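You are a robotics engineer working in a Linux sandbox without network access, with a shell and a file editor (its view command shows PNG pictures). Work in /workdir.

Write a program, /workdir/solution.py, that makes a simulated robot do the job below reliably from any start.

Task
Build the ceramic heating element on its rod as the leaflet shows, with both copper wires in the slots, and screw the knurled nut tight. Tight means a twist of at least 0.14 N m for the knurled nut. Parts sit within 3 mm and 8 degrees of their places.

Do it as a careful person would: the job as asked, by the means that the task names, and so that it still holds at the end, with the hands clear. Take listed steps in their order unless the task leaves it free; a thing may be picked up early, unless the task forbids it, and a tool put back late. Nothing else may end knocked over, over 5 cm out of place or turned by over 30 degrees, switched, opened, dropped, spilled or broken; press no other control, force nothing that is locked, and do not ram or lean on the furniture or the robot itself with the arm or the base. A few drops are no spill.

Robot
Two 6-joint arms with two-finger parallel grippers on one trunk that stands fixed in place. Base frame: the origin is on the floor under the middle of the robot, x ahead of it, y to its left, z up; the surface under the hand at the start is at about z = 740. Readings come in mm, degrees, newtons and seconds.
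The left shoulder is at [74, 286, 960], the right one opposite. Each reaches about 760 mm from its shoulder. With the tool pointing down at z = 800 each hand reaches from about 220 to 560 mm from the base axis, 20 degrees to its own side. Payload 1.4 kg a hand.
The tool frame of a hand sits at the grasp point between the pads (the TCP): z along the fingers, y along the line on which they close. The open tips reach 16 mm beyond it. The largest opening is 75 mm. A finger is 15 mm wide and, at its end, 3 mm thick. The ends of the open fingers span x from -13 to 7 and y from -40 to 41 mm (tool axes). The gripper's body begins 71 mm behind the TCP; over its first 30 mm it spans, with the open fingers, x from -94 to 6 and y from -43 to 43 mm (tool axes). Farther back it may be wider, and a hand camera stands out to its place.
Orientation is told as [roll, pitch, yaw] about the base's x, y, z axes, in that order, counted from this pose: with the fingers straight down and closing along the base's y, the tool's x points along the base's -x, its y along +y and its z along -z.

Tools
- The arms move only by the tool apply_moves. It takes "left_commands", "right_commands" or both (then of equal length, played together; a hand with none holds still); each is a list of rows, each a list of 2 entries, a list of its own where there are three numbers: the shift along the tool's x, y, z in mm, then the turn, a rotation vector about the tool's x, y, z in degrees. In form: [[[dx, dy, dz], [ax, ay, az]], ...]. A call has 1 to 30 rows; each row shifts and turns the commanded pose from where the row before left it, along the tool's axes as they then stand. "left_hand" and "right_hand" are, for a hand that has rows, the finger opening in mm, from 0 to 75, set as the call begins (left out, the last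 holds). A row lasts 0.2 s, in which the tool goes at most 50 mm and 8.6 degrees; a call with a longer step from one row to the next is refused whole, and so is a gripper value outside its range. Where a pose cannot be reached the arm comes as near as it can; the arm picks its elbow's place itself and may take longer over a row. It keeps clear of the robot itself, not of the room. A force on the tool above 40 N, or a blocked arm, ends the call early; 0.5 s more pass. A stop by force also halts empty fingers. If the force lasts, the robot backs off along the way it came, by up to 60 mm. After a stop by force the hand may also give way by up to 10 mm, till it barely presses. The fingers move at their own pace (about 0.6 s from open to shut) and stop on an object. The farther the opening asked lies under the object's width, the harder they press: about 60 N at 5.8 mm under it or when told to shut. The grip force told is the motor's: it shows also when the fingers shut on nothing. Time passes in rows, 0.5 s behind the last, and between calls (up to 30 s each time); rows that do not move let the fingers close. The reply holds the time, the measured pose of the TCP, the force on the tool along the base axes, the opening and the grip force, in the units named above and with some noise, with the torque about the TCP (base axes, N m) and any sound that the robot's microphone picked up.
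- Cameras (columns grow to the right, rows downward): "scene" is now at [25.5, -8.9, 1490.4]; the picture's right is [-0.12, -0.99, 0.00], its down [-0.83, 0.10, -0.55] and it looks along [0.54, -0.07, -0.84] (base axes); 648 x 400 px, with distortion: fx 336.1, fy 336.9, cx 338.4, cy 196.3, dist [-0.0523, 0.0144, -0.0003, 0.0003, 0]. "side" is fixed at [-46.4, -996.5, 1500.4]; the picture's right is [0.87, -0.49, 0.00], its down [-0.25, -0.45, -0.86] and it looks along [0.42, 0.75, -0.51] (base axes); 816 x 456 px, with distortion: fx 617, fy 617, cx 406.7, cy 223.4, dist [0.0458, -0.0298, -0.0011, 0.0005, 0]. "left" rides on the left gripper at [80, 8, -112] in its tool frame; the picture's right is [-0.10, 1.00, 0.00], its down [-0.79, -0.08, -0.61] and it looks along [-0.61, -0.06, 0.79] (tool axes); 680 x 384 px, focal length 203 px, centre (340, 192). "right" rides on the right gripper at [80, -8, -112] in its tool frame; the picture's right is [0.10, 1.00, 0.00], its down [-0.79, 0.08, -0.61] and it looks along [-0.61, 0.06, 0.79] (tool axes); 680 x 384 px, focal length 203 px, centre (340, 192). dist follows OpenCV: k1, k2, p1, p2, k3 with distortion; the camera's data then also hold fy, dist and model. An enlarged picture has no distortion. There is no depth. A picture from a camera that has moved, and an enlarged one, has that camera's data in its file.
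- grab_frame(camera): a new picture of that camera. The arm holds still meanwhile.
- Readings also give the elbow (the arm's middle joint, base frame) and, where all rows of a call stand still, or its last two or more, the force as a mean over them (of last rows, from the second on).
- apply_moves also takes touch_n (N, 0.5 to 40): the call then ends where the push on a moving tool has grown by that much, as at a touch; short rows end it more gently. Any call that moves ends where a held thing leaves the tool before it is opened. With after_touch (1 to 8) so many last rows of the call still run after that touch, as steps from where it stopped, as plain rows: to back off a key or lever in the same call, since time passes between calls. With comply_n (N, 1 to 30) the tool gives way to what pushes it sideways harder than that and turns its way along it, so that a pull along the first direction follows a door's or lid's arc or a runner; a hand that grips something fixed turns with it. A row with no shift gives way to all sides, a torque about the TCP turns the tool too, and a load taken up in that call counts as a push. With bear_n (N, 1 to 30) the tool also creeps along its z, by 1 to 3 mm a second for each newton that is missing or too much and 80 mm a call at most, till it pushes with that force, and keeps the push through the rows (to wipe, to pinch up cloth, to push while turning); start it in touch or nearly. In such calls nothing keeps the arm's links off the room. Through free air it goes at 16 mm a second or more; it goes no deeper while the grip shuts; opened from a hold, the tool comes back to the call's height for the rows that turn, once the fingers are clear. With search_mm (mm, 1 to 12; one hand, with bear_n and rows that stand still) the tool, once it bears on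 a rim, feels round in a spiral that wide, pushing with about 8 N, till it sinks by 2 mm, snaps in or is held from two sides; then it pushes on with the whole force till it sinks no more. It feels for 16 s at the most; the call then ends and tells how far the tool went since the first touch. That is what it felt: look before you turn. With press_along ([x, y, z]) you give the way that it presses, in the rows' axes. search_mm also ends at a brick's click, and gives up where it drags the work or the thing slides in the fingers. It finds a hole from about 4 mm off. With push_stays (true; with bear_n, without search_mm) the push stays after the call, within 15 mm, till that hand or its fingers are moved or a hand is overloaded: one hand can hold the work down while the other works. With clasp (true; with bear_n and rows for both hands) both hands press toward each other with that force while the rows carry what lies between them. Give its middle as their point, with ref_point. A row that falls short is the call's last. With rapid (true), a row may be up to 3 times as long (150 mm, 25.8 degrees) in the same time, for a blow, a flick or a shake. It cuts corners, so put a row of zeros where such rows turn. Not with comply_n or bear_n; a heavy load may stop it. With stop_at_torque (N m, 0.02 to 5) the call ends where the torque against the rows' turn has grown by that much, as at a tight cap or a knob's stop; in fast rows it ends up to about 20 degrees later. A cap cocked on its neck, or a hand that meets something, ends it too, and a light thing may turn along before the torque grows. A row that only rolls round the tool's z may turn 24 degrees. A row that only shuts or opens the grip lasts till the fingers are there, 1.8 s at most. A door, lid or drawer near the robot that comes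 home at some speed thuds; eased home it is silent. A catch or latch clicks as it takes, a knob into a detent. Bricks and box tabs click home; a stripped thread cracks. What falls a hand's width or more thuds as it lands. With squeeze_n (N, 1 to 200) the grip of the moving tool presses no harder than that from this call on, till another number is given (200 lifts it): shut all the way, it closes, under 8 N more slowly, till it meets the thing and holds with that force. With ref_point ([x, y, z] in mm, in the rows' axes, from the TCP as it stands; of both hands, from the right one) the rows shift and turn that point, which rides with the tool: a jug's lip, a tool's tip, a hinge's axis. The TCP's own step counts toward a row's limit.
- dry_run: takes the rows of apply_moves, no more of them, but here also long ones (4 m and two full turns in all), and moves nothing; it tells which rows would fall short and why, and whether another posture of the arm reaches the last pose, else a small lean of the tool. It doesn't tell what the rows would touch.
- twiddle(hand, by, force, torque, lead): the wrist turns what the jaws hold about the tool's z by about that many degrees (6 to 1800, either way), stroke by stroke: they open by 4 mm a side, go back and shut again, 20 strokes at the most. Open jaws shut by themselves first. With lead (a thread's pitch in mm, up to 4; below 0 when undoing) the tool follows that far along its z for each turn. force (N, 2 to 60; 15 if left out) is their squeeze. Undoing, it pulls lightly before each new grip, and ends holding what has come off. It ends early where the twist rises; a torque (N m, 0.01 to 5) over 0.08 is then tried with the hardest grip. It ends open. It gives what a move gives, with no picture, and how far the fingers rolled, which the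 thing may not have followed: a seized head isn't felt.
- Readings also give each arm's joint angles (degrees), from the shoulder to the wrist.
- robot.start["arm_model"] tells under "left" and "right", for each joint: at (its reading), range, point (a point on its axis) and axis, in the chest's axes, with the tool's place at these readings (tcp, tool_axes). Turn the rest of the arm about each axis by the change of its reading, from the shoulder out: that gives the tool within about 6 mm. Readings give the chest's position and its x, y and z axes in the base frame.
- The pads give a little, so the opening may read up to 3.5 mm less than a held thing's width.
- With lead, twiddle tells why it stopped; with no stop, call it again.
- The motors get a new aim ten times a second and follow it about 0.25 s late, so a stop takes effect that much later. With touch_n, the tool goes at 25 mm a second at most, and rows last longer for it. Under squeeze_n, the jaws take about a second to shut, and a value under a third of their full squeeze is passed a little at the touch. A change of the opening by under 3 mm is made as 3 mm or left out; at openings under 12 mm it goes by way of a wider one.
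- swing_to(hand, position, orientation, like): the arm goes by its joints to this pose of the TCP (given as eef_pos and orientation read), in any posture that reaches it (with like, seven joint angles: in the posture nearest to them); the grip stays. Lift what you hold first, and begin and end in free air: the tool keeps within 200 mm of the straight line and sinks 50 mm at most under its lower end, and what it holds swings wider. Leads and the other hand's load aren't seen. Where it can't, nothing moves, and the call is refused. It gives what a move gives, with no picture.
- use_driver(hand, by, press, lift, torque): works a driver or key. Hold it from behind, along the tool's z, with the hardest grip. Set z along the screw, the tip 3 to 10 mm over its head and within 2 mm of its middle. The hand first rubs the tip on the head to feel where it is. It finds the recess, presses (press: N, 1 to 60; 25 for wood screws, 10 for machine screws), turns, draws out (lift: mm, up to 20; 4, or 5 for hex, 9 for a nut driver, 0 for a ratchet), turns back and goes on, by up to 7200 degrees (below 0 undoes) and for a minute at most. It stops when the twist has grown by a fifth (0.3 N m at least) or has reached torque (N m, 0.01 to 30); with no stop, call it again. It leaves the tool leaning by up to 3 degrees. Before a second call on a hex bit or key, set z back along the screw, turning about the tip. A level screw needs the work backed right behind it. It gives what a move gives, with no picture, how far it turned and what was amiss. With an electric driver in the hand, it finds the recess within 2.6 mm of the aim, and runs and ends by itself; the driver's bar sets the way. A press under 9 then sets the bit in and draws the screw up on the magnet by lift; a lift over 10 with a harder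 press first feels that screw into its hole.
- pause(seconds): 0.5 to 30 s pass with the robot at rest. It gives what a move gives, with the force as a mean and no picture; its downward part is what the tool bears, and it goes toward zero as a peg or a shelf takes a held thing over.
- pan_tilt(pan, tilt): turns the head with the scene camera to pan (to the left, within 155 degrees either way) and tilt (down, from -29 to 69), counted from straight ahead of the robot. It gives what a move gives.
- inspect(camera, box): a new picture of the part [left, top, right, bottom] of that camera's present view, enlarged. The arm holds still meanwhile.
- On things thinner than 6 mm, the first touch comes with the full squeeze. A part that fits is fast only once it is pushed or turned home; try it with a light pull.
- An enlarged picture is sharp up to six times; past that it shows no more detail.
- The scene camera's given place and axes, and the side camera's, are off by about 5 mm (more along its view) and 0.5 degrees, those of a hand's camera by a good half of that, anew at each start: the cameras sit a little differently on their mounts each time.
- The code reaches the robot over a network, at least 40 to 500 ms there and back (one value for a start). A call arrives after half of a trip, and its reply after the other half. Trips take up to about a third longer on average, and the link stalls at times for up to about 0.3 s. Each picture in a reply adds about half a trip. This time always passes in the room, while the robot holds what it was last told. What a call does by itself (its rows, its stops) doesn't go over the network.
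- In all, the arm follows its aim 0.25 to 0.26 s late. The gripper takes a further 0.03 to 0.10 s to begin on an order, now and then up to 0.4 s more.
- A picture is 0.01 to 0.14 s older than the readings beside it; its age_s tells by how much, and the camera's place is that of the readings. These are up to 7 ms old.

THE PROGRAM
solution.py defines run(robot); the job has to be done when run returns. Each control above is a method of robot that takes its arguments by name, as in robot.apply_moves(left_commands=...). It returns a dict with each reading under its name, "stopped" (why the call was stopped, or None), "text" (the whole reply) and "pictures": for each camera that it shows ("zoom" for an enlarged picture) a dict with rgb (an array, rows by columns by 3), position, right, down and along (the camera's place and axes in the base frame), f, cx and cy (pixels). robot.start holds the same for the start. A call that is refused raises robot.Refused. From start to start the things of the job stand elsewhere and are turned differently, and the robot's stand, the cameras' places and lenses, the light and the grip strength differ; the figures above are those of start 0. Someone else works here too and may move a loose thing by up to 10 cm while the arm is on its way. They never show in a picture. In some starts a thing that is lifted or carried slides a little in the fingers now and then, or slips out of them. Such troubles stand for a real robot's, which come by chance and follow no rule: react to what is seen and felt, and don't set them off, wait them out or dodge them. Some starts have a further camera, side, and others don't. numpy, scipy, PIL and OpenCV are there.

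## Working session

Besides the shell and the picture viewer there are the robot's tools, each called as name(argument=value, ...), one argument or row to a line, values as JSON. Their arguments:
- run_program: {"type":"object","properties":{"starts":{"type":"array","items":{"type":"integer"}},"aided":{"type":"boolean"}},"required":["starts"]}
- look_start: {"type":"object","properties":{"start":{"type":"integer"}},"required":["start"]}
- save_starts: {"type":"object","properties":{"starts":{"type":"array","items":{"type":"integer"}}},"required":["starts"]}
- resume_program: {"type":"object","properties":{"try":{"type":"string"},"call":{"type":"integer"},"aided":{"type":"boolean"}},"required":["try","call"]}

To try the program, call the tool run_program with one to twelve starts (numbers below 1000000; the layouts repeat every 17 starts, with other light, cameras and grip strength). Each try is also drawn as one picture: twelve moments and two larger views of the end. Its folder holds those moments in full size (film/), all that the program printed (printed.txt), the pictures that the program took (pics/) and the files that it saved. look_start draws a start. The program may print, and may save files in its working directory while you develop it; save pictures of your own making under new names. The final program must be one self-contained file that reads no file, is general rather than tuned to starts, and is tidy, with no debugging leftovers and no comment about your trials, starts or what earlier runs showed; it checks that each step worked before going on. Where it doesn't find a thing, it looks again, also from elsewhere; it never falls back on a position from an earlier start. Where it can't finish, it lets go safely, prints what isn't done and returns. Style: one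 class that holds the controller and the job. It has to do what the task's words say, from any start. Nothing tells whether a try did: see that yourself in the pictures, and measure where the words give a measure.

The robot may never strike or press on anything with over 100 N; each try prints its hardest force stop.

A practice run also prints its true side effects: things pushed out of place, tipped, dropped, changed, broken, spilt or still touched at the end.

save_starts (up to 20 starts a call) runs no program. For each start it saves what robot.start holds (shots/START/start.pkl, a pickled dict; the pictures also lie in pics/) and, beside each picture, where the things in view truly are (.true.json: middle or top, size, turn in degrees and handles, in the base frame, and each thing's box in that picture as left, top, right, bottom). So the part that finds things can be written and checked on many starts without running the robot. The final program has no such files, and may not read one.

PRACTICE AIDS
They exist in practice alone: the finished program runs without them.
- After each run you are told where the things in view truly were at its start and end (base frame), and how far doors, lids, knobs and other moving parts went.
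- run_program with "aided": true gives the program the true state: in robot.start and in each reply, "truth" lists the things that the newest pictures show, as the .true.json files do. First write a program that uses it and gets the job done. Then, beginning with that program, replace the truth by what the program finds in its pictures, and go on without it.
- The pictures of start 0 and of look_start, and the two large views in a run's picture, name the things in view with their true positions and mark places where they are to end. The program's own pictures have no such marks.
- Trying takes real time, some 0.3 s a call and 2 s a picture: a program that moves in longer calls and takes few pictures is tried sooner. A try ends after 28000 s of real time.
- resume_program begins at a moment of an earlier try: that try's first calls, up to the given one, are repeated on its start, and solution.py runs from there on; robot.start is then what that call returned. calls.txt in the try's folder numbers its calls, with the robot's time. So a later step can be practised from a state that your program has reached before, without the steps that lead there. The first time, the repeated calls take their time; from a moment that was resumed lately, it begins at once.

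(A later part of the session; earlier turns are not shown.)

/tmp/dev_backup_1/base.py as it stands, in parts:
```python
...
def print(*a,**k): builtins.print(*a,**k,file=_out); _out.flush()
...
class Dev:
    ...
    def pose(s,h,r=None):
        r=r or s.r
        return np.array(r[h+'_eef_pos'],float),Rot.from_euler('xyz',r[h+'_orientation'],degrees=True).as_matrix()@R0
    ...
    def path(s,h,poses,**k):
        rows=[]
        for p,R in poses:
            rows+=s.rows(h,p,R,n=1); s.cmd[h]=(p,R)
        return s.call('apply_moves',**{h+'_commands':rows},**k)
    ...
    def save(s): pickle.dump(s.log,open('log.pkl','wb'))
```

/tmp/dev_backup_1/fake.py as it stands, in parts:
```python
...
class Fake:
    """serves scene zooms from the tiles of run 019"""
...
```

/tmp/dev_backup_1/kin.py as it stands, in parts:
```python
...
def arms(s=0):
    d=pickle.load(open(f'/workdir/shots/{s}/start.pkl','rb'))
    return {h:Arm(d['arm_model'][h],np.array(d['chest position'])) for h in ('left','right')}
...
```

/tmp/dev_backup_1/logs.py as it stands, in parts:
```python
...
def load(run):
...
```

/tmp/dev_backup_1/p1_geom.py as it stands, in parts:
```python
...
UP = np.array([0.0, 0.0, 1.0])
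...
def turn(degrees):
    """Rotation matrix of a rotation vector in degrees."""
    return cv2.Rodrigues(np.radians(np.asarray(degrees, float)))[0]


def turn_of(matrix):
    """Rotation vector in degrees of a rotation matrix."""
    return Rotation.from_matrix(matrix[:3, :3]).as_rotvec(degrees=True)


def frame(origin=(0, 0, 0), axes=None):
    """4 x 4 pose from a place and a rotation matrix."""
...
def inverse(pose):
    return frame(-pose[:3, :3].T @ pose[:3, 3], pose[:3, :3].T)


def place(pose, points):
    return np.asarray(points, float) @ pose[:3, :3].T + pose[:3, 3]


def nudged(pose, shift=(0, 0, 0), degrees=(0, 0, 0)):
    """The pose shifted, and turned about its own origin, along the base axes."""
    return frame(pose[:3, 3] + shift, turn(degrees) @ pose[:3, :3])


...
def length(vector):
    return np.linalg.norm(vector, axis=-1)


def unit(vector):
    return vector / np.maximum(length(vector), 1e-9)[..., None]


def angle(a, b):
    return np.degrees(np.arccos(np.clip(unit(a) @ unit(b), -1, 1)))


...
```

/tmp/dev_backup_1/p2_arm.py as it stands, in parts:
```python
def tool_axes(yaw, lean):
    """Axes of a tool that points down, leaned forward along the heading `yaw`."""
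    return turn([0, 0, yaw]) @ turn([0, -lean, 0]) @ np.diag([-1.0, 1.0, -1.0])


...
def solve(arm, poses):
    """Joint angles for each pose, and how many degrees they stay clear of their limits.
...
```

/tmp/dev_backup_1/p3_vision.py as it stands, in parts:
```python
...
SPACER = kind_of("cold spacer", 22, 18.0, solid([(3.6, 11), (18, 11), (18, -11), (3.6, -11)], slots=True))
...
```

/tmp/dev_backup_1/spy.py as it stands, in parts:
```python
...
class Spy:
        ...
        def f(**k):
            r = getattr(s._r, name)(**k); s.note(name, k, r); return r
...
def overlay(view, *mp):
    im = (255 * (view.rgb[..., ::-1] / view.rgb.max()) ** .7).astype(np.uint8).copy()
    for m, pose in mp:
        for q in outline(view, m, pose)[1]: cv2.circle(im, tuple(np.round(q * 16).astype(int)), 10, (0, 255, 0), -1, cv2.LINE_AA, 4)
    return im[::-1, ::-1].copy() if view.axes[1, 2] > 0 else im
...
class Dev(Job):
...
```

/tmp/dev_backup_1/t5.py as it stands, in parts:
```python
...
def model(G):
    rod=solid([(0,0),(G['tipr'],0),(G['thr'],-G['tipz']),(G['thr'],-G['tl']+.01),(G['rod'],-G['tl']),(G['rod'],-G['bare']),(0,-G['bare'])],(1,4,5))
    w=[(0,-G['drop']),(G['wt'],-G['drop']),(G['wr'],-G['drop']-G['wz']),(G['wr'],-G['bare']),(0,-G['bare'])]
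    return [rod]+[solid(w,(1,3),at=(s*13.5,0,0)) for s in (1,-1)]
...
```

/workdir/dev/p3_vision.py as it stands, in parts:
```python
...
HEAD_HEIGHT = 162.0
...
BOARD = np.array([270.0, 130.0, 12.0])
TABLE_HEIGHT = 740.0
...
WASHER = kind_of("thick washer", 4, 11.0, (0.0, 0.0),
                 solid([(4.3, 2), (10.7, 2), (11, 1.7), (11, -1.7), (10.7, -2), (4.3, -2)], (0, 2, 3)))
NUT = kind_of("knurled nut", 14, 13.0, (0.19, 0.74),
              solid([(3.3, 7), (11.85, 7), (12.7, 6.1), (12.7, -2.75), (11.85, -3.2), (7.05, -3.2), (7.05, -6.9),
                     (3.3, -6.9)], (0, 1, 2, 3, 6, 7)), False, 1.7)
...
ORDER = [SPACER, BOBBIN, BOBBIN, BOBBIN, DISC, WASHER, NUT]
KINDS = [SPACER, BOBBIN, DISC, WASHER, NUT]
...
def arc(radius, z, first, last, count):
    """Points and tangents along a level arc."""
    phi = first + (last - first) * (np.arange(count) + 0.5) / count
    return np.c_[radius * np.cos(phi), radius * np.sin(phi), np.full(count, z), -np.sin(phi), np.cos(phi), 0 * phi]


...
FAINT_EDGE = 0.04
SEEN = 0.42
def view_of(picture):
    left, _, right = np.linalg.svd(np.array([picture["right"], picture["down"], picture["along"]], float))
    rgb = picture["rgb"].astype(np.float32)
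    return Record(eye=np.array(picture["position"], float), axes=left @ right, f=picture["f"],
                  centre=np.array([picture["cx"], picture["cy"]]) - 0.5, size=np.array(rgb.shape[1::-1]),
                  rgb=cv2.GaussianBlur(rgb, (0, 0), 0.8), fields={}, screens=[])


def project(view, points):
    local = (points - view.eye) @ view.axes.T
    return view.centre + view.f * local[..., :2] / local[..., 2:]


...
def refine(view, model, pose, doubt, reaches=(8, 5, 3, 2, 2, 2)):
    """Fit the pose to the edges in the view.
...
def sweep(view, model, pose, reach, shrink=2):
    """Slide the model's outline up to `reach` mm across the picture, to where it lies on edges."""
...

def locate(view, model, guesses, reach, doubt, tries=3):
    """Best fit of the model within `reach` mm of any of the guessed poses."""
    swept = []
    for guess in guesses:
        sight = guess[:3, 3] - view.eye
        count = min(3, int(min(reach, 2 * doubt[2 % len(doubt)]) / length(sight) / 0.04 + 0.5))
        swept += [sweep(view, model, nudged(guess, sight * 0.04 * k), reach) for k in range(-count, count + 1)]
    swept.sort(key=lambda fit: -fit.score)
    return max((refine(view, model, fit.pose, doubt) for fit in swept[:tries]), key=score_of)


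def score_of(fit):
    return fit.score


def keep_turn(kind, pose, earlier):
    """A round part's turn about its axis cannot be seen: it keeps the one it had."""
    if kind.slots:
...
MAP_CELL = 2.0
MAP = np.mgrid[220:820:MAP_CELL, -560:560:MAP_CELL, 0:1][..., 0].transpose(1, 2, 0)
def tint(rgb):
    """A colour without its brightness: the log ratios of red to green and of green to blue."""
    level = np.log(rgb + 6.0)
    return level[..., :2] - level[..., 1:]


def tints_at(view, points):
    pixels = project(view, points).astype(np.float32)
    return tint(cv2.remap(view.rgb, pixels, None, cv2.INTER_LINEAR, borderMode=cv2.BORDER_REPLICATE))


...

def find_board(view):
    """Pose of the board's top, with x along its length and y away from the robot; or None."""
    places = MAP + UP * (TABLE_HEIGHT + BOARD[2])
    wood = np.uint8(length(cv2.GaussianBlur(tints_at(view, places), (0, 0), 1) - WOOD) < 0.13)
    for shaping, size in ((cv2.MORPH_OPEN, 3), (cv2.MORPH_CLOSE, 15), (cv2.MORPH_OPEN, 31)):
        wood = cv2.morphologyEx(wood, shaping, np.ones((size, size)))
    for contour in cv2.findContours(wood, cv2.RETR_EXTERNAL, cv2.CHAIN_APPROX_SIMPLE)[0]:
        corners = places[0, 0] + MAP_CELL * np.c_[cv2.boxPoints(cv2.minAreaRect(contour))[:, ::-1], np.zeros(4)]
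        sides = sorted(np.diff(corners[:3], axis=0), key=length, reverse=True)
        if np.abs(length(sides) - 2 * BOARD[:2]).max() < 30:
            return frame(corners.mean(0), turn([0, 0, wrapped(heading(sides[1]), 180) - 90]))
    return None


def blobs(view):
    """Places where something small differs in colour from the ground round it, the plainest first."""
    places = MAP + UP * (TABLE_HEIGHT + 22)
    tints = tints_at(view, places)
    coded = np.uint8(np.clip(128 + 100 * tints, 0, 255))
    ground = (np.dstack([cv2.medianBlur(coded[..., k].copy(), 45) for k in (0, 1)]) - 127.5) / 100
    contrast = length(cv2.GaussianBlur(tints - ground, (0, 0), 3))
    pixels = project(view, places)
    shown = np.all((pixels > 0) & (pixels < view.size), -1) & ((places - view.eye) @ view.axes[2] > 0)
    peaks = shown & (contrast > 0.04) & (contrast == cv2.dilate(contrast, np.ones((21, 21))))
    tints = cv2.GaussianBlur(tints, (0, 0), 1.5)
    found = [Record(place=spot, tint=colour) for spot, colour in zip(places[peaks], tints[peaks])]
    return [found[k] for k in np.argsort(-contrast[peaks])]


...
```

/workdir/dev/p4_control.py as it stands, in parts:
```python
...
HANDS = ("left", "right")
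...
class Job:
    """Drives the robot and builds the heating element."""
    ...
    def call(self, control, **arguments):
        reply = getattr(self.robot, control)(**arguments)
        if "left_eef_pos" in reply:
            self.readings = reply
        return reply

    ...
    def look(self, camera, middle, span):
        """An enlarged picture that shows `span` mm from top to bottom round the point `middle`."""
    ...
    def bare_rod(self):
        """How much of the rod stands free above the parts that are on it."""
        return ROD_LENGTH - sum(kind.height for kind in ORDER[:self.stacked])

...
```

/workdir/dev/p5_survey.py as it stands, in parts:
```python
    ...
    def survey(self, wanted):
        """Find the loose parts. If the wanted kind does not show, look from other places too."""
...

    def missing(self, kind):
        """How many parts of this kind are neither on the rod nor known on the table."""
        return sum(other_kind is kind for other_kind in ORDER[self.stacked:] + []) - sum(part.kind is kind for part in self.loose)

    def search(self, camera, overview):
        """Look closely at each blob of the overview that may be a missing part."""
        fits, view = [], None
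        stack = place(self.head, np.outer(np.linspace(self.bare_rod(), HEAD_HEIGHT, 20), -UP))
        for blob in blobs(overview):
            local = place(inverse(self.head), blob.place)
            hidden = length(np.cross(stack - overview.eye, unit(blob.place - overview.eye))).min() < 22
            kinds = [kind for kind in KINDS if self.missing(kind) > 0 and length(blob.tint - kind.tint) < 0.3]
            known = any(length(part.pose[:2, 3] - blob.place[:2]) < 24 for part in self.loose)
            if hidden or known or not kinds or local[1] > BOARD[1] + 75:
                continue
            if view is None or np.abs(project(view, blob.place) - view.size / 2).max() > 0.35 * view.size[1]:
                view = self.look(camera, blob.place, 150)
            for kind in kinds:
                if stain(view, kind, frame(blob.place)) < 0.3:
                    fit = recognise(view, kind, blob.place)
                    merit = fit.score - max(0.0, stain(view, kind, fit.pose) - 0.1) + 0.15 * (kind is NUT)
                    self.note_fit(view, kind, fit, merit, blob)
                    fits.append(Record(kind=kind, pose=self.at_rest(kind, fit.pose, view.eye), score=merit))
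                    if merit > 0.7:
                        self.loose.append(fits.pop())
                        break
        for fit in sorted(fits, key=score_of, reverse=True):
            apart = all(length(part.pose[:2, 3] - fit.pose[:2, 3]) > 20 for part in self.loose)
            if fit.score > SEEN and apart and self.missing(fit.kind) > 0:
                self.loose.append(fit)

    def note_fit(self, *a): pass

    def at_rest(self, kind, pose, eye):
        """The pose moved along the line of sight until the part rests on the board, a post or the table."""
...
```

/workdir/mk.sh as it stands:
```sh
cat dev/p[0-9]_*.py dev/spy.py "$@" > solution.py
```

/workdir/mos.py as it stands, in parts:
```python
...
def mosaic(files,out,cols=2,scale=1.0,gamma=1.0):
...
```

```bash
cd /workdir; python3 - <<'EOF'
p='dev/p3_vision.py'; s=open(p).read()
s=s[:s.index('def blobs(view):')]+'''def round_spots(view):
    """Places where edges close round something of a part's size, the plainest first."""
    places = MAP + UP * (TABLE_HEIGHT + 25)
    gx, gy = np.gradient(np.log(colours_at(view, places) + 10), axis=(0, 1))
    field = ((gx + 1j * gy) ** 2).sum(2) / ((gx * gx + gy * gy).sum(2) + FAINT_EDGE ** 2)
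    x, y = MAP_CELL * np.mgrid[-16:17, -16:17]
    phi, roundness = np.arctan2(y, x), 0
    for radius in (11, 13, 16, 19, 22):
        sectors = []
        for middle in np.radians(np.arange(0, 360, 60)):
            weight = np.exp(-((np.hypot(x, y) - radius) / 2.5) ** 2) * np.maximum(0, np.cos(phi - middle)) ** 2
            sectors.append(cv2.filter2D(field.real, -1, weight * np.cos(2 * phi) / weight.sum())
                           + cv2.filter2D(field.imag, -1, weight * np.sin(2 * phi) / weight.sum()))
        roundness = np.maximum(roundness, np.sort(sectors, 0)[:4].mean(0))
    peaks = (roundness > 0.12) & (roundness == cv2.dilate(roundness, np.ones((17, 17))))
    return [spot for spot in places[peaks][np.argsort(-roundness[peaks])] if shows(view, spot, 0)]


def stances(kind, tilts):
    """Turns that put a part's axis at these angles from where it was."""
    return [frame(axes=turn([0, 0, bearing]) @ turn([0, tilt, 0]) @ turn([0, 0, spin - bearing]))
            for tilt in tilts for bearing in range(0, 360 if tilt % 180 else 1, 30)
            for spin in range(0, 180 if kind.slots else 1, 36 if tilt else 20)]


def recognise(view, kind, spot, reach):
    """Best fit of a part within `reach` mm of `spot`, however it may lie."""
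    def best(pose, tilts, within):
        fit = locate(view, kind.model, [pose @ stance for stance in stances(kind, tilts)], within, (10, 15, 3), 10)
        fit.score += 0.15 * (kind is NUT) - max(0.0, stain(view, kind, fit.pose) - 0.1)
        return fit

    standing = best(frame(spot), (0,), reach)
    if standing.score > 0.72:
        return standing
    tilts = (20,) if kind is WASHER else (25, 45, 67, 90) if kind.flips else (25, 45, 67, 90, 115, 145, 180)
    lying = best(frame(spot), tilts, reach)
    if lying.score > SEEN:
        lying = max(lying, best(lying.pose, (0, 18), 6), key=score_of)
    return standing if standing.score > lying.score - 0.04 else lying
'''
old=s[s.index('def tints_at('):s.index('def find_board(')]
s=s.replace(old,'''def shows(view, point, margin):
    """Whether the view shows the point with `margin` mm to spare all round."""
    depth, pixel = (point - view.eye) @ view.axes[2], project(view, point)
    return depth > 0 and min(*pixel, *(view.size - pixel)) > margin * view.f / depth


def colours_at(view, points):
    pixels = project(view, points).astype(np.float32)
    return cv2.remap(view.rgb, pixels, None, cv2.INTER_LINEAR, borderMode=cv2.BORDER_REPLICATE)


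def stain(view, kind, pose):
    """How far the colour at this pose is from that of the part."""
    rings = np.array([arc(kind.radius * share, kind.waist, 0, 2 * np.pi, 24)[:, :3] for share in (0.5, 0.65, 0.8)])
    return length(np.median(tint(colours_at(view, place(pose, rings))), (0, 1)) - kind.tint)


def has_tint(view, kind, spot, reach):
    """Whether a patch of the part's colour lies within `reach` mm of `spot`."""
    steps = np.linspace(-reach, reach, 25)
    patch = spot + steps[:, None, None] * view.axes[0] + steps[:, None] * view.axes[1]
    return np.sum(length(tint(colours_at(view, patch)) - kind.tint) < 0.13) > 20


''')
s=s.replace("tints_at(view, places)","tint(colours_at(view, places))")
open(p,'w').write(s)
p='dev/p5_survey.py'; s=open(p).read()
old=s[s.index('    def missing('):s.index('    def note_fit(')]
s=s.replace(old,'''    def missing(self, kind):
        """How many parts of this kind are neither on the rod nor known on the table."""
        return sum(due is kind for due in ORDER[self.stacked:]) - sum(part.kind is kind for part in self.loose)

    def is_taken(self, spot):
        return any(length(part.pose[:2, 3] - spot[:2]) < part.kind.radius + 6 for part in self.loose)

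    def search(self, camera, overview):
        """Look closely at the overview's round spots until no part is missing."""
        views, doubtful = [], []
        stack = place(self.head, np.outer(np.linspace(self.bare_rod(), HEAD_HEIGHT, 20), -UP))
        for spot in round_spots(overview):
            kinds = [kind for kind in KINDS if self.missing(kind) > 0]
            hidden = length(np.cross(stack - overview.eye, unit(spot - overview.eye))).min() < 22
            if hidden or not kinds or self.is_taken(spot) or place(inverse(self.head), spot)[1] > BOARD[1] + 65:
                continue
            if not any(shows(view, spot, 42) for view in views):
                views.append(self.look(camera, spot, 180))
            view = next((view for view in views if shows(view, spot, 42)), views[-1])
            fits = [Record(kind=kind, **vars(recognise(view, kind, spot, 24)))
                    for kind in kinds if has_tint(view, kind, spot, 20)]
            if fits:
                part = max(fits, key=score_of)
                self.note_fit(view, part, spot)
                part.pose = self.at_rest(part.kind, part.pose, view.eye)
                if not self.is_taken(part.pose[:3, 3]):
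                    (self.loose if part.score > 0.66 else doubtful).append(part)
        for part in sorted(doubtful, key=score_of, reverse=True):
            if part.score > 0.52 and self.missing(part.kind) > 0 and not self.is_taken(part.pose[:3, 3]):
                self.loose.append(part)

''')
open(p,'w').write(s)
p='dev/t26.py'; s=open(p).read()
old=s[s.index('    def note_fit'):s.index('V=len')]
s=s.replace(old,'''    def note_fit(s,view,part,spot):
        if V: print('    ',part.kind.name,spot,round(part.score,2),round(stain(view,part.kind,part.pose),2),round(angle(part.pose[:3,2],UP)))
        s.pics.append(part)
''').replace("    print()","    print('false',[(p.kind.name[-4:],round(p.score,2)) for p in s.pics if p.score>.45 and min(length(p.pose[:3,3]-t['centre']) for t in f.truth if t['name']==p.kind.name)>25])")
open(p,'w').write(s)
EOF
python3 dev/t26.py
```

```text
17 head [-7.  2.  0.] -90.0 pics 18 fits 44 38.6 s
   spacer [-4.  1. -0.] 0.86 tilt 38 38 yaw 1;   d disc [-4.  3.  0.] 0.79 tilt 0 0 yaw ;   ed nut [-4.  1.  0.] 0.68 tilt 0 0 yaw ;   washer [-3.  2.  0.] 0.66 tilt 0 0 yaw ;   bobbin [-4.  1.  0.] 0.8 tilt 0 0 yaw 0;   bobbin [-5.  1.  0.] 0.85 tilt 0 0 yaw 1;   bobbin [-6.  3.  1.] 0.83 tilt 90 90 yaw 0;false [('acer', np.float64(0.5)), ('bbin', 0.46), ('bbin', np.float64(0.49)), ('bbin', 0.52), ('bbin', 0.52), ('bbin', np.float64(0.5)), ('bbin', np.float64(0.67)), ('bbin', np.float64(0.5)), ('bbin', np.float64(0.5))]
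18 head [-4. -2.  0.] -90.0 pics 21 fits 24 9.0 s
   spacer [-1. -2.  0.] 0.84 tilt 0 0 yaw -1;   d disc [-2. -0.  0.] 0.74 tilt 0 0 yaw ;   ed nut [-2. -0.  0.] 0.66 tilt 0 0 yaw ;   washer [-2. -0.  0.] 0.62 tilt 0 0 yaw ;   bobbin [-0. -2.  0.] 0.86 tilt 0 0 yaw -1;   bobbin [-1. -3.  0.] 0.84 tilt 0 0 yaw 0;   bobbin [-2. -1.  0.] 0.86 tilt 0 0 yaw -1;false [('acer', 0.63)]
26 head [5.86 1.35 0.  ] -90.5 pics 5 fits 7 4.9 s
   spacer [9. 3. 0.] 0.83 tilt 0 0 yaw 0;   d disc [ 7. -0.  0.] 0.8 tilt 0 0 yaw ;   ed nut [3. 2. 4.] 0.8 tilt 33 32 yaw ;   washer [7. 1. 0.] 0.69 tilt 0 0 yaw ;   bobbin [9. 0. 0.] 0.7 tilt 0 0 yaw 0;   bobbin [8. 3. 0.] 0.8 tilt 0 0 yaw 0;   bobbin [ 8. -0.  0.] 0.72 tilt 0 0 yaw 0;false []
27 head [ 3.02 -1.18  0.  ] -89.4 pics 12 fits 12 9.5 s
   spacer [ 4. -1.  0.] 0.9 tilt 0 0 yaw 0;   d disc [ 8. -2.  0.] 0.79 tilt 0 0 yaw ;   ed nut [ 5. -1.  0.] 0.73 tilt 0 0 yaw ;   washer [ 6. -2.  0.] 0.71 tilt 0 0 yaw ;   bobbin [ 3.  0. -0.] 0.78 tilt 29 28 yaw 0;   bobbin [ 4. -0.  0.] 0.8 tilt 0 0 yaw 0;   bobbin [4. 0. 0.] 0.74 tilt 0 0 yaw 0;false []
28 head [ 1. -3.  0.] -90.0 pics 23 fits 31 11.6 s
   spacer [ 4. -3.  0.] 0.87 tilt 0 0 yaw 1;   d disc [ 5. -3.  0.] 0.77 tilt 0 0 yaw ;   ed nut [14. -6. -4.] 0.64 tilt 57 0 yaw ;   washer [ 4. -4.  0.] 0.65 tilt 0 0 yaw ;   bobbin [ 3. -4.  0.] 0.83 tilt 0 0 yaw 1;   bobbin [ 3. -4. -0.] 0.83 tilt 28 28 yaw 0;   bobbin [ 4. -3.  0.] 0.8 tilt 0 0 yaw 0;false [('sher', np.float64(0.56)), (' nut', 0.48), (' nut', 0.5)]
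32 head [ 2.63 -0.2   0.  ] -89.4 pics 9 fits 10 10.1 s
   spacer [7. 1. 0.] 0.7 tilt 0 0 yaw 1;   d disc [ 7. -3.  0.] 0.76 tilt 0 0 yaw ;   ed nut [ 3. -2.  0.] 0.72 tilt 0 0 yaw ;   washer [ 5. -2.  0.] 0.75 tilt 0 0 yaw ;   bobbin [ 9. -2.  0.] 0.67 tilt 0 0 yaw 1;   bobbin [3. 2. 0.] 0.8 tilt 0 0 yaw 1;   bobbin [1. 4. 0.] 0.86 tilt 24 24 yaw 0;false [('acer', np.float64(0.48))]
33 head [-10.  -7.   0.] -90.0 pics 24 fits 72 55.7 s
   spacer [-10.  -9.   1.] 0.78 tilt 37 35 yaw 1;   d disc [-9. -8.  0.] 0.82 tilt 0 0 yaw ;   ed nut [-14.  -1.   2.] 0.59 tilt 46 62 yaw ;   washer [-8. -8.  0.] 0.69 tilt 0 0 yaw ;   bobbin [ -8. -10.   0.] 0.85 tilt 0 0 yaw 0;   bobbin [-6. -8.  0.] 0.85 tilt 0 0 yaw 0;   bobbin [-6. -9.  0.] 0.64 tilt 0 0 yaw 0;false [('bbin', 0.45), ('bbin', 0.45), ('bbin', 0.46), ('bbin', 0.58), ('bbin', 0.5), ('bbin', np.float64(0.52)), ('bbin', 0.48), ('bbin', np.float64(0.52)), ('bbin', np.float64(0.46)), ('bbin', np.float64(0.46)), ('bbin', 0.54), ('bbin', 0.52), ('bbin', 0.47), ('bbin', np.float64(0.45)), ('bbin', 0.46), ('bbin', np.float64(0.52)), ('bbin', 0.55), ('bbin', 0.46), ('bbin', 0.47), ('bbin', 0.48), ('bbin', 0.56), ('bbin', 0.47), ('bbin', 0.47), ('bbin', np.float64(0.52)), ('bbin', np.float64(0.58)), ('bbin', np.float64(0.48)), ('bbin', 0.51), ('bbin', 0.49)]
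22 head [-6.45  6.68  0.  ] -89.7 pics 16 fits 23 9.7 s
   spacer [-4.  7.  0.] 0.88 tilt 0 0 yaw 0;   d disc [-3.  8.  0.] 0.74 tilt 0 0 yaw ;   ed nut [-3.  7.  0.] 0.7 tilt 0 0 yaw ;   washer [-3.  7.  0.] 0.62 tilt 0 0 yaw ;   bobbin [-4.  4.  0.] 0.8 tilt 0 0 yaw 0;   bobbin [-5.  3.  0.] 0.69 tilt 0 0 yaw 0;   bobbin [-5.  6.  0.] 0.8 tilt 0 0 yaw 0;false [('sher', 0.58), ('bbin', np.float64(0.51)), ('sher', 0.58)]
```

```bash
cd /workdir; cat > dev/t29.py <<'EOF'
import sys,time; sys.path.insert(0,'dev')
from fake import *
class T(Job):
    def park(s,h): pass
    def missing(s,k): return 1
    def is_taken(s,p): return False
    def note_fit(s,view,part,spot):
        r=refine(view,part.kind.model,part.pose,(10,15,3),(3,3,2,2,2,2))
        T=[t for t in f.truth if t['name']==part.kind.name and length(r.pose[:3,3]-t['centre'])<20]
        ok=bool(T) and abs(min(angle(r.pose[:3,2],UP),angle(r.pose[:3,2],-UP))-T[0]['tilt'])<8
        R.append((part.kind.name,ok,bool(T),part.score,r.score,sweep(view,part.kind.model,r.pose,0,1).score,stain(view,part.kind,r.pose),n,*r.pose[:3,3]))
R=[]
for n in (17,28,33,22):
    f=Fake(n); s=T(f); s.survey(SPACER)
pickle.dump(R,open('/tmp/R.pkl','wb'))
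for k in KINDS:
    print(k.name)
    for tag,sel in (('true',lambda r:r[1]),('near',lambda r:r[2] and not r[1]),('false',lambda r:not r[2])):
        Q=sorted([r for r in R if r[0]==k.name and sel(r)],key=lambda r:r[5],reverse=tag!='true')[:5]
        print('  ',tag,' | '.join('%.2f %.2f %.2f %.2f'%r[3:7] for r in Q))
EOF
timeout 570 python3 dev/t29.py
```

```text
cold spacer
   true 0.78 0.78 0.74 0.09 | 0.68 0.72 0.81 0.01 | 0.86 0.88 0.82 0.03 | 0.90 0.90 0.83 0.03 | 0.87 0.86 0.84 0.01
   near 0.36 0.37 0.36 0.02
   false 0.52 0.66 0.73 0.24 | 0.62 0.74 0.73 0.22 | 0.63 0.74 0.73 0.22 | 0.55 0.68 0.71 0.23 | 0.52 0.65 0.70 0.23
wound bobbin
   true 0.29 0.30 0.18 0.05 | 0.64 0.66 0.70 0.03 | 0.69 0.71 0.71 0.04 | 0.80 0.81 0.71 0.09 | 0.85 0.85 0.72 0.09
   near 
   false 0.64 0.67 0.67 0.07 | 0.58 0.58 0.63 0.03 | 0.58 0.58 0.51 0.05 | 0.58 0.60 0.49 0.11 | 0.51 0.55 0.49 0.15
end disc
   true 0.78 0.78 0.69 0.02 | 0.74 0.75 0.69 0.01 | 0.77 0.77 0.71 0.02 | 0.79 0.80 0.73 0.04 | 0.82 0.82 0.75 0.04
   near 
   false 
thick washer
   true 0.62 0.62 0.81 0.03 | 0.69 0.69 0.82 0.07 | 0.65 0.65 0.82 0.05 | 0.66 0.67 0.83 0.04
   near 
   false 0.56 0.57 0.35 0.10 | 0.58 0.57 0.30 0.09 | 0.58 0.58 0.30 0.08 | 0.55 0.54 0.29 0.10 | 0.12 0.23 0.24 0.21
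knurled nut
   true 0.70 0.56 0.66 0.02 | 0.68 0.53 0.70 0.03
   near 0.64 0.49 0.66 0.04 | 0.64 0.49 0.66 0.04 | 0.59 0.44 0.41 0.07
   false 0.52 0.40 0.26 0.12
```

```bash
cd /workdir; cat > dev/t30.py <<'EOF'
import sys,time; sys.path.insert(0,'dev')
from fake import *
R=pickle.load(open('/tmp/R.pkl','rb')); fs=[]
Q=[r for r in R if (r[0]=='wound bobbin' and (r[5]>.6 and not r[2] or r[1] and r[4]<.72)) or (r[0]=='cold spacer' and not r[2] and r[5]>.7) or (r[0]=='knurled nut' and r[2] and not r[1])]
F={}
for i,r in enumerate(Q[:12]):
    n=r[7]; f=F.setdefault(n,None) or Fake(n); F[n]=f; s=Job(f); s.lenses['scene']=view_of(f.p); P=np.array(r[8:]); v=s.look('scene',P,180); K=[k for k in KINDS if k.name==r[0]][0]
    ft=recognise(v,K,P,24); print(i,r[0],n,P,np.round(r[3:7],2),round(ft.score,2),round(angle(ft.pose[:3,2],UP)))
    q=project(v,P).astype(int); a=overlay(v); b=overlay(v,(K.model,ft.pose)); c=lambda im:cv2.resize(im[max(0,q[1]-65):q[1]+65,max(0,q[0]-65):q[0]+65],(260,260))
    cv2.imwrite(f'/tmp/q{i}.png',np.vstack([c(a),c(b)])); fs.append(f'/tmp/q{i}.png')
mosaic(fs,'/tmp/m.png',6,1,1)
EOF
python3 dev/t30.py
```

```text
0 wound bobbin 17 [ 670.77 -131.99  768.51] [0.64 0.66 0.7  0.03] 0.7 90
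1 wound bobbin 17 [490.87 155.01 765.24] [0.29 0.3  0.18 0.05] 0.79 1
2 knurled nut 28 [398.85 -84.9  765.8 ] [0.64 0.49 0.66 0.04] 0.65 57
3 cold spacer 28 [659.29  77.39 766.44] [0.62 0.74 0.73 0.22] 0.58 48
4 cold spacer 28 [646.5  -87.5  778.14] [0.55 0.68 0.71 0.23] 0.56 48
5 cold spacer 28 [658.16  77.23 767.71] [0.63 0.74 0.73 0.22] 0.58 48
6 knurled nut 28 [401.69 -85.48 760.  ] [0.64 0.49 0.66 0.04] 0.63 7
7 cold spacer 28 [648.11 -40.6  777.06] [0.52 0.66 0.73 0.24] 0.52 48
8 cold spacer 28 [655.56 -88.54 767.95] [0.52 0.65 0.7  0.23] 0.51 48
9 knurled nut 33 [ 478.3 -327.9  760.8] [0.59 0.44 0.41 0.07] 0.59 45
10 wound bobbin 33 [455.63 236.44 764.14] [0.64 0.67 0.67 0.07] 0.69 2
11 wound bobbin 22 [527.99 292.01 756.7 ] [0.69 0.71 0.71 0.04] 0.73 1
```

View /tmp/m.png

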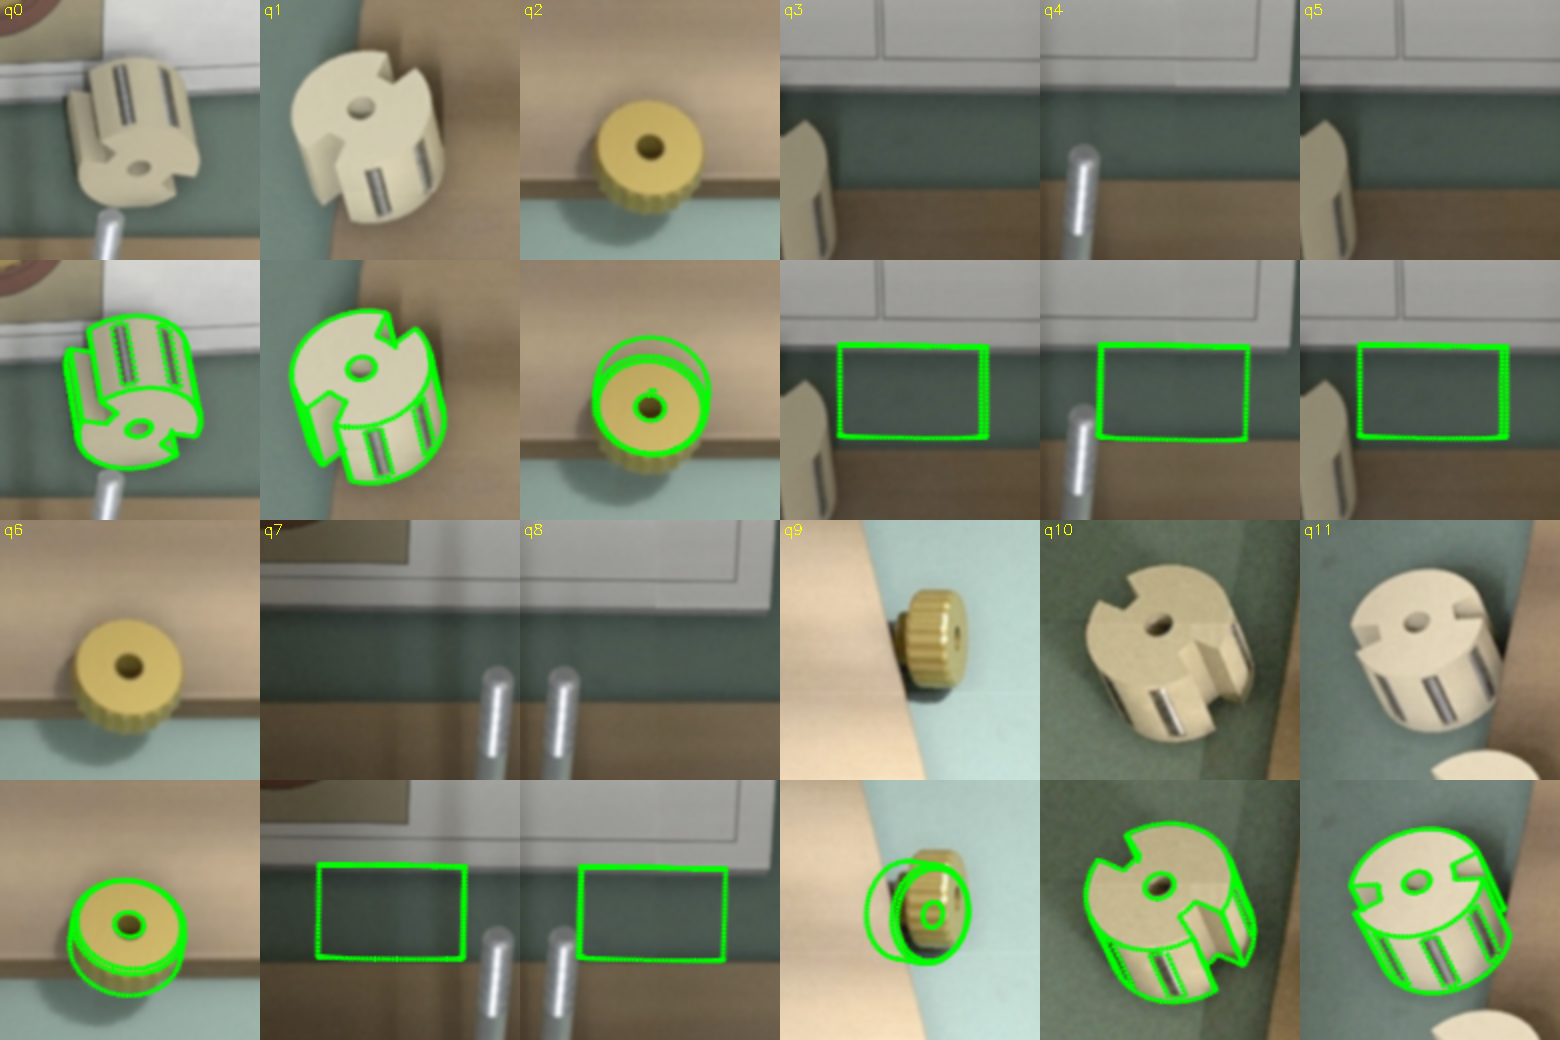

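```bash
cd /workdir; python3 - <<'EOF'
p='dev/p3_vision.py'; s=open(p).read()
s=s.replace('''def locate(view, model, guesses, reach, doubt, tries=3):
    """Best fit of the model within `reach` mm of any of the guessed poses."""''','''def score_of(fit):
    return fit.score


def locate(view, model, guesses, reach, doubt, tries=3, merit=score_of):
    """Best fit of the model within `reach` mm of any of the guessed poses."""''')
s=s.replace('''for fit in swept[:tries]), key=score_of)


def score_of(fit):
    return fit.score
''','''for fit in swept[:tries]), key=merit)
''')
old=s[s.index('def stain('):s.index('def has_tint(')]
s=s.replace(old,'''def stain(view, kind, pose):
    """The share of a part in this pose that the view shows in another colour than the part's."""
    rings = np.array([arc(radius - 1.8, z - 1.2 * np.sign(z), 0, 2 * np.pi, 40)[:, :3]
                      for radius, z in kind.model[0].profile if radius > 10])
    return np.mean(np.interp(length(tint(colours_at(view, place(pose, rings))) - kind.tint), [0.12, 0.3], [0, 1]))


''')
old=s[s.index('def recognise('):]
s=s.replace(old,'''def recognise(view, kind, spot, reach):
    """Best fit of a part within `reach` mm of `spot`, however it may lie; scored by edges and colour."""
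    def merit(fit):
        agreement = sweep(view, kind.model, fit.pose, 0, 1).score
        return (fit.score + agreement) / 2 + 0.1 * (kind is NUT) - 0.5 * stain(view, kind, fit.pose)

    def best(pose, tilts, within):
        guesses = [pose @ stance for stance in stances(kind, tilts)]
        fit = locate(view, kind.model, guesses, within, (10, 15, 3), 8 if kind.slots else 30, merit)
        return Record(pose=fit.pose, score=merit(fit))

    standing = best(frame(spot), (0,), reach)
    if standing.score > 0.7:
        return standing
    tilts = (20,) if kind is WASHER else (25, 45, 67, 90) if kind.flips else (25, 45, 67, 90, 115, 145, 180)
    lying = best(frame(spot), tilts, reach)
    if lying.score > 0.3:
        lying = max(lying, best(lying.pose, (0, 18), 6), key=score_of)
    return standing if standing.score > lying.score - 0.04 else lying
''')
open(p,'w').write(s)
p='dev/p5_survey.py'; s=open(p).read()
s=s.replace("part.score > 0.66","part.score > 0.62").replace("part.score > 0.52","part.score > 0.48")
open(p,'w').write(s)
EOF
sed -i 's/round(p.score,2)) for p in s.pics if p.score>.45/round(float(p.score),2)) for p in s.pics if p.score>.38/' dev/t26.py; python3 dev/t26.py
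```

```text
17 head [-7.  2.  0.] -90.0 pics 9 fits 11 14.1 s
   spacer [-4.  1. -0.] 0.81 tilt 38 38 yaw 1;   d disc [-4.  3.  0.] 0.74 tilt 0 0 yaw ;   ed nut [-4.  1.  0.] 0.69 tilt 0 0 yaw ;   washer [-3.  2.  0.] 0.75 tilt 0 0 yaw ;   bobbin [-4.  1.  0.] 0.79 tilt 0 0 yaw 0;   bobbin [-5.  1.  0.] 0.81 tilt 0 0 yaw 1;   bobbin [-6.  3.  1.] 0.65 tilt 89 90 yaw 1;false [('acer', 0.49)]
18 head [-4. -2.  0.] -90.0 pics 21 fits 11 13.0 s
   spacer [-1. -2.  0.] 0.81 tilt 0 0 yaw -1;   d disc [-2. -0.  0.] 0.71 tilt 0 0 yaw ;   ed nut [-2. -0.  0.] 0.61 tilt 0 0 yaw ;   washer [-2. -0.  0.] 0.72 tilt 0 0 yaw ;   bobbin [-0. -2.  0.] 0.83 tilt 0 0 yaw -1;   bobbin [-1. -3.  0.] 0.81 tilt 0 0 yaw 0;   bobbin [-2. -1.  0.] 0.82 tilt 0 0 yaw -1;false [('acer', 0.56), (' nut', 0.38), (' nut', 0.39)]
26 head [5.86 1.35 0.  ] -90.5 pics 5 fits 7 7.4 s
   spacer [9. 3. 0.] 0.78 tilt 0 0 yaw 0;   d disc [ 7. -0.  0.] 0.72 tilt 0 0 yaw ;   ed nut [3. 2. 4.] 0.71 tilt 33 32 yaw ;   washer [7. 1. 0.] 0.78 tilt 0 0 yaw ;   bobbin [9. 0. 0.] 0.7 tilt 0 0 yaw 0;   bobbin [8. 3. 0.] 0.8 tilt 0 0 yaw 0;   bobbin [ 8. -0.  0.] 0.71 tilt 0 0 yaw 0;false []
27 head [ 3.02 -1.18  0.  ] -89.4 pics 12 fits 12 14.9 s
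   spacer [ 4. -1.  0.] 0.84 tilt 0 0 yaw 0;   d disc [ 8. -2.  0.] 0.74 tilt 0 0 yaw ;   ed nut [ 5. -1.  0.] 0.68 tilt 0 0 yaw ;   washer [ 6. -2.  0.] 0.78 tilt 0 0 yaw ;   bobbin [ 3.  0. -0.] 0.76 tilt 29 28 yaw 0;   bobbin [ 4. -0.  0.] 0.79 tilt 0 0 yaw 0;   bobbin [4. 0. 0.] 0.74 tilt 0 0 yaw 0;false [('acer', 0.45)]
28 head [ 1. -3.  0.] -90.0 pics 9 fits 10 13.2 s
   spacer [ 4. -3.  0.] 0.83 tilt 0 0 yaw 1;   d disc [ 5. -3.  0.] 0.73 tilt 0 0 yaw ;   ed nut [ 4. -4.  0.] 0.64 tilt 0 0 yaw ;   washer [ 4. -4.  0.] 0.73 tilt 0 0 yaw ;   bobbin [ 3. -4.  0.] 0.79 tilt 0 0 yaw 1;   bobbin [ 3. -4. -0.] 0.77 tilt 28 28 yaw 0;   bobbin [ 4. -3.  0.] 0.79 tilt 0 0 yaw 0;false [('acer', 0.43), ('bbin', 0.39)]
32 head [ 2.63 -0.2   0.  ] -89.4 pics 9 fits 9 13.7 s
   spacer [7. 1. 0.] 0.71 tilt 0 0 yaw 1;   d disc [ 7. -3.  0.] 0.72 tilt 0 0 yaw ;   ed nut [ 3. -2.  0.] 0.76 tilt 0 0 yaw ;   washer [ 5. -2.  0.] 0.8 tilt 0 0 yaw ;   bobbin [ 9. -2.  0.] 0.7 tilt 0 0 yaw 1;   bobbin [3. 2. 0.] 0.69 tilt 0 0 yaw 1;   bobbin [1. 4. 0.] 0.81 tilt 24 24 yaw 0;false [('acer', 0.48), ('bbin', 0.43)]
33 head [-10.  -7.   0.] -90.0 pics 24 fits 10 12.6 s
   spacer [-10.  -9.   1.] 0.72 tilt 37 35 yaw 1;   d disc [-9. -8.  0.] 0.77 tilt 0 0 yaw ;   ed nut [-10.  -6.   3.] 0.57 tilt 63 62 yaw ;   washer [-8. -8.  0.] 0.76 tilt 0 0 yaw ;   bobbin [ -8. -10.   0.] 0.77 tilt 0 0 yaw 0;   bobbin [-6. -8.  0.] 0.79 tilt 0 0 yaw 0;   bobbin [-6. -9.  0.] 0.63 tilt 0 0 yaw 0;false [('bbin', 0.4), ('bbin', 0.41)]
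22 head [-6.45  6.68  0.  ] -89.7 pics 6 fits 11 11.4 s
   spacer [-4.  7.  0.] 0.87 tilt 0 0 yaw 0;   d disc [-3.  8.  0.] 0.71 tilt 0 0 yaw ;   ed nut [-3.  7.  0.] 0.66 tilt 0 0 yaw ;   washer [-3.  7.  0.] 0.72 tilt 0 0 yaw ;   bobbin [-4.  4.  0.] 0.78 tilt 0 0 yaw 0;   bobbin [-5.  3.  0.] 0.7 tilt 0 0 yaw 0;   bobbin [-5.  6.  0.] 0.78 tilt 0 0 yaw 0;false [('bbin', 0.41), ('bbin', 0.4)]
```

```bash
cd /workdir; cat > dev/e15.py <<'EOF'
def run(robot):
    s=Dev(Spy(robot))
    try:
        for h in HANDS: s.park(h)
        first=True
        for h in ('left',):
          for x,y in ((323,-34),(323,100),(323,250),(380,-34),(380,150),(430,0)):
            line=[]
            for yaw in range(-90,61,15):
              for lean in (12,46):
                T=frame([x,y,750],tool_axes(yaw,lean)); P=[s.aim[h],nudged(T,UP*100),T]
                rows=[[(inverse(a)@b)[:3,3].tolist(),turn_of(inverse(a)@b).tolist()] for a,b in zip(P,P[1:])]
                r=s.call('dry_run',**{h+'_commands':rows})
                if first or (x,y,yaw,lean) in ((323,-34,-45,46),(323,-34,0,46),(430,0,-45,46),(323,250,0,46)): print(x,y,yaw,lean,{k:v for k,v in r.items() if k not in('truth',)}); first=False
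                j,room=solve(s.arms[h],T); line.append((yaw,lean,round(room[0]),r['text']))
            pickle.dump(line,open(f'dry_{x}_{y}.pkl','wb'))
    except Exception: print(traceback.format_exc())
    save()
EOF
sh mk.sh dev/e15.py
```

```text
(no output)
```

run_program(
  starts=[17],
  aided=true,
)

```text
start 17: the program ran to its end; ended at 50 s after 134 calls; force stops 0; side effects: none; picture: runs/020_start17/film.png
truly, at the start (base frame, mm): cold spacer middle [382.0, 55.0, 760.0], turned 141.0 degrees; wound bobbin middle [493.0, 160.0, 766.0], turned -31.0 degrees; wound bobbin middle [571.0, -28.0, 766.0], turned 73.0 degrees; wound bobbin middle [686.0, -137.0, 757.0], turned -87.0 degrees; end disc middle [550.0, -310.0, 767.0], turned -90.0 degrees; thick washer middle [460.0, -210.0, 763.0], turned -90.0 degrees; knurled nut middle [396.0, -57.0, 759.0], turned -78.0 degrees; element head middle [520.0, -100.0, 833.0], turned -90.0 degrees; element kit board middle [520.0, -100.0, 754.0], turned -90.0 degrees; blue t-shirt middle [472.0, -548.0, 784.0], its own corners (two of the hem, then the upper outer ends) [[378.0, -556.0, 743.0], [482.0, -529.0, 742.0], [391.0, -676.0, 752.0], [403.0, -488.0, 741.0]], the middle of its top edge [582.0, -579.0, 744.0], 12% lying open
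truly, at the end (base frame, mm): cold spacer middle [382.0, 55.0, 760.0], turned 141.0 degrees; wound bobbin middle [493.0, 160.0, 766.0], turned -31.0 degrees; wound bobbin middle [571.0, -28.0, 766.0], turned 73.0 degrees; wound bobbin middle [686.0, -137.0, 757.0], turned -87.0 degrees; end disc middle [550.0, -310.0, 767.0], turned -90.0 degrees; thick washer middle [460.0, -210.0, 763.0], turned -90.0 degrees; knurled nut middle [396.0, -57.0, 759.0], turned -78.0 degrees; blue t-shirt middle [472.0, -548.0, 784.0], its own corners (two of the hem, then the upper outer ends) [[378.0, -556.0, 743.0], [482.0, -529.0, 742.0], [391.0, -676.0, 752.0], [403.0, -488.0, 741.0]], the middle of its top edge [582.0, -579.0, 744.0], 12% lying open
```

```bash
cd /workdir; cut -c1-700 runs/020_start17/out.txt; python3 - <<'EOF'
import pickle,glob,re
for f in sorted(glob.glob('/workdir/runs/020_start17/dry_*.pkl')):
    L=pickle.load(open(f,'rb')); print(f[-15:])
    for lean in (12,46): print('  ',lean,' '.join(f"{y}:{r}{'' if 'short' not in t or 'no row' in t.lower() else '!'+str(len(t))}" for y,l,r,t in L if l==lean))
EOF
```

```text
323 -34 -90 12 {'stopped': None, 'text': 'every row is in reach', 'every row is in reach': '', 'pictures': {}}
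323 -34 -45 46 {'stopped': None, 'text': 'every row is in reach', 'every row is in reach': '', 'pictures': {}}
323 -34 0 46 {'stopped': None, 'text': "left hand would fall short: row 2 (row 2: the arm would meet the robot's body; short by 98.0 mm and 0.0 degrees; another posture of the arm reaches the last pose)", 'left hand would fall short': "row 2 (row 2: the arm would meet the robot's body; short by 98.0 mm and 0.0 degrees; another posture of the arm reaches the last pose)", 'pictures': {}}
323 250 0 46 {'stopped': None, 'text': 'every row is in reach', 'every row is in reach': '', 'pictures': {}}
430 0 -45 46 {'stopped': None, 'text': 'every row is in reach', 'every row is in reach': '', 'pictures': {}}
dry_323_-34.pkl
   12 -90:57 -75:58 -60:59 -45:59 -30:58 -15:57 0:54 15:51 30:38 45:22 60:7
   46 -90:51 -75:46 -60:43 -45:43 -30:45 -15:51 0:48!162 15:43 30:22 45:3 60:-99!254
dry_323_100.pkl
   12 -90:54 -75:54 -60:54 -45:54 -30:54 -15:54 0:54 15:54 30:53 45:37 60:22
   46 -90:36 -75:28 -60:22 -45:20 -30:20 -15:22 0:28!162 15:36 30:38 45:17 60:-99!251
dry_323_250.pkl
   12 -90:39 -75:38 -60:38 -45:38 -30:37 -15:37 0:37 15:38 30:38 45:38 60:38
   46 -90:16 -75:30 -60:20 -45:12 -30:7 -15:5 0:6 15:9 30:15 45:24 60:28
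dry_380_-34.pkl
   12 -90:49 -75:51 -60:51 -45:51 -30:51 -15:50 0:48 15:45 30:42 45:28 60:12
   46 -90:53 -75:58 -60:54 -45:52 -30:54 -15:58 0:52 15:45 30:32 45:11 60:-99!255
dry_380_150.pkl
   12 -90:55 -75:61 -60:60 -45:60 -30:60 -15:60 0:60 15:61 30:61 45:50 60:34
   46 -90:43 -75:40 -60:32 -45:27 -30:25 -15:25 0:28 15:34 30:43 45:36 60:14
7/dry_430_0.pkl
   12 -90:44 -75:45 -60:45 -45:45 -30:45 -15:45 0:45 15:44 30:41 45:35 60:20
   46 -90:49 -75:58 -60:59 -45:56 -30:57 -15:60 0:56 15:48 30:43 45:21 60:1!168
```

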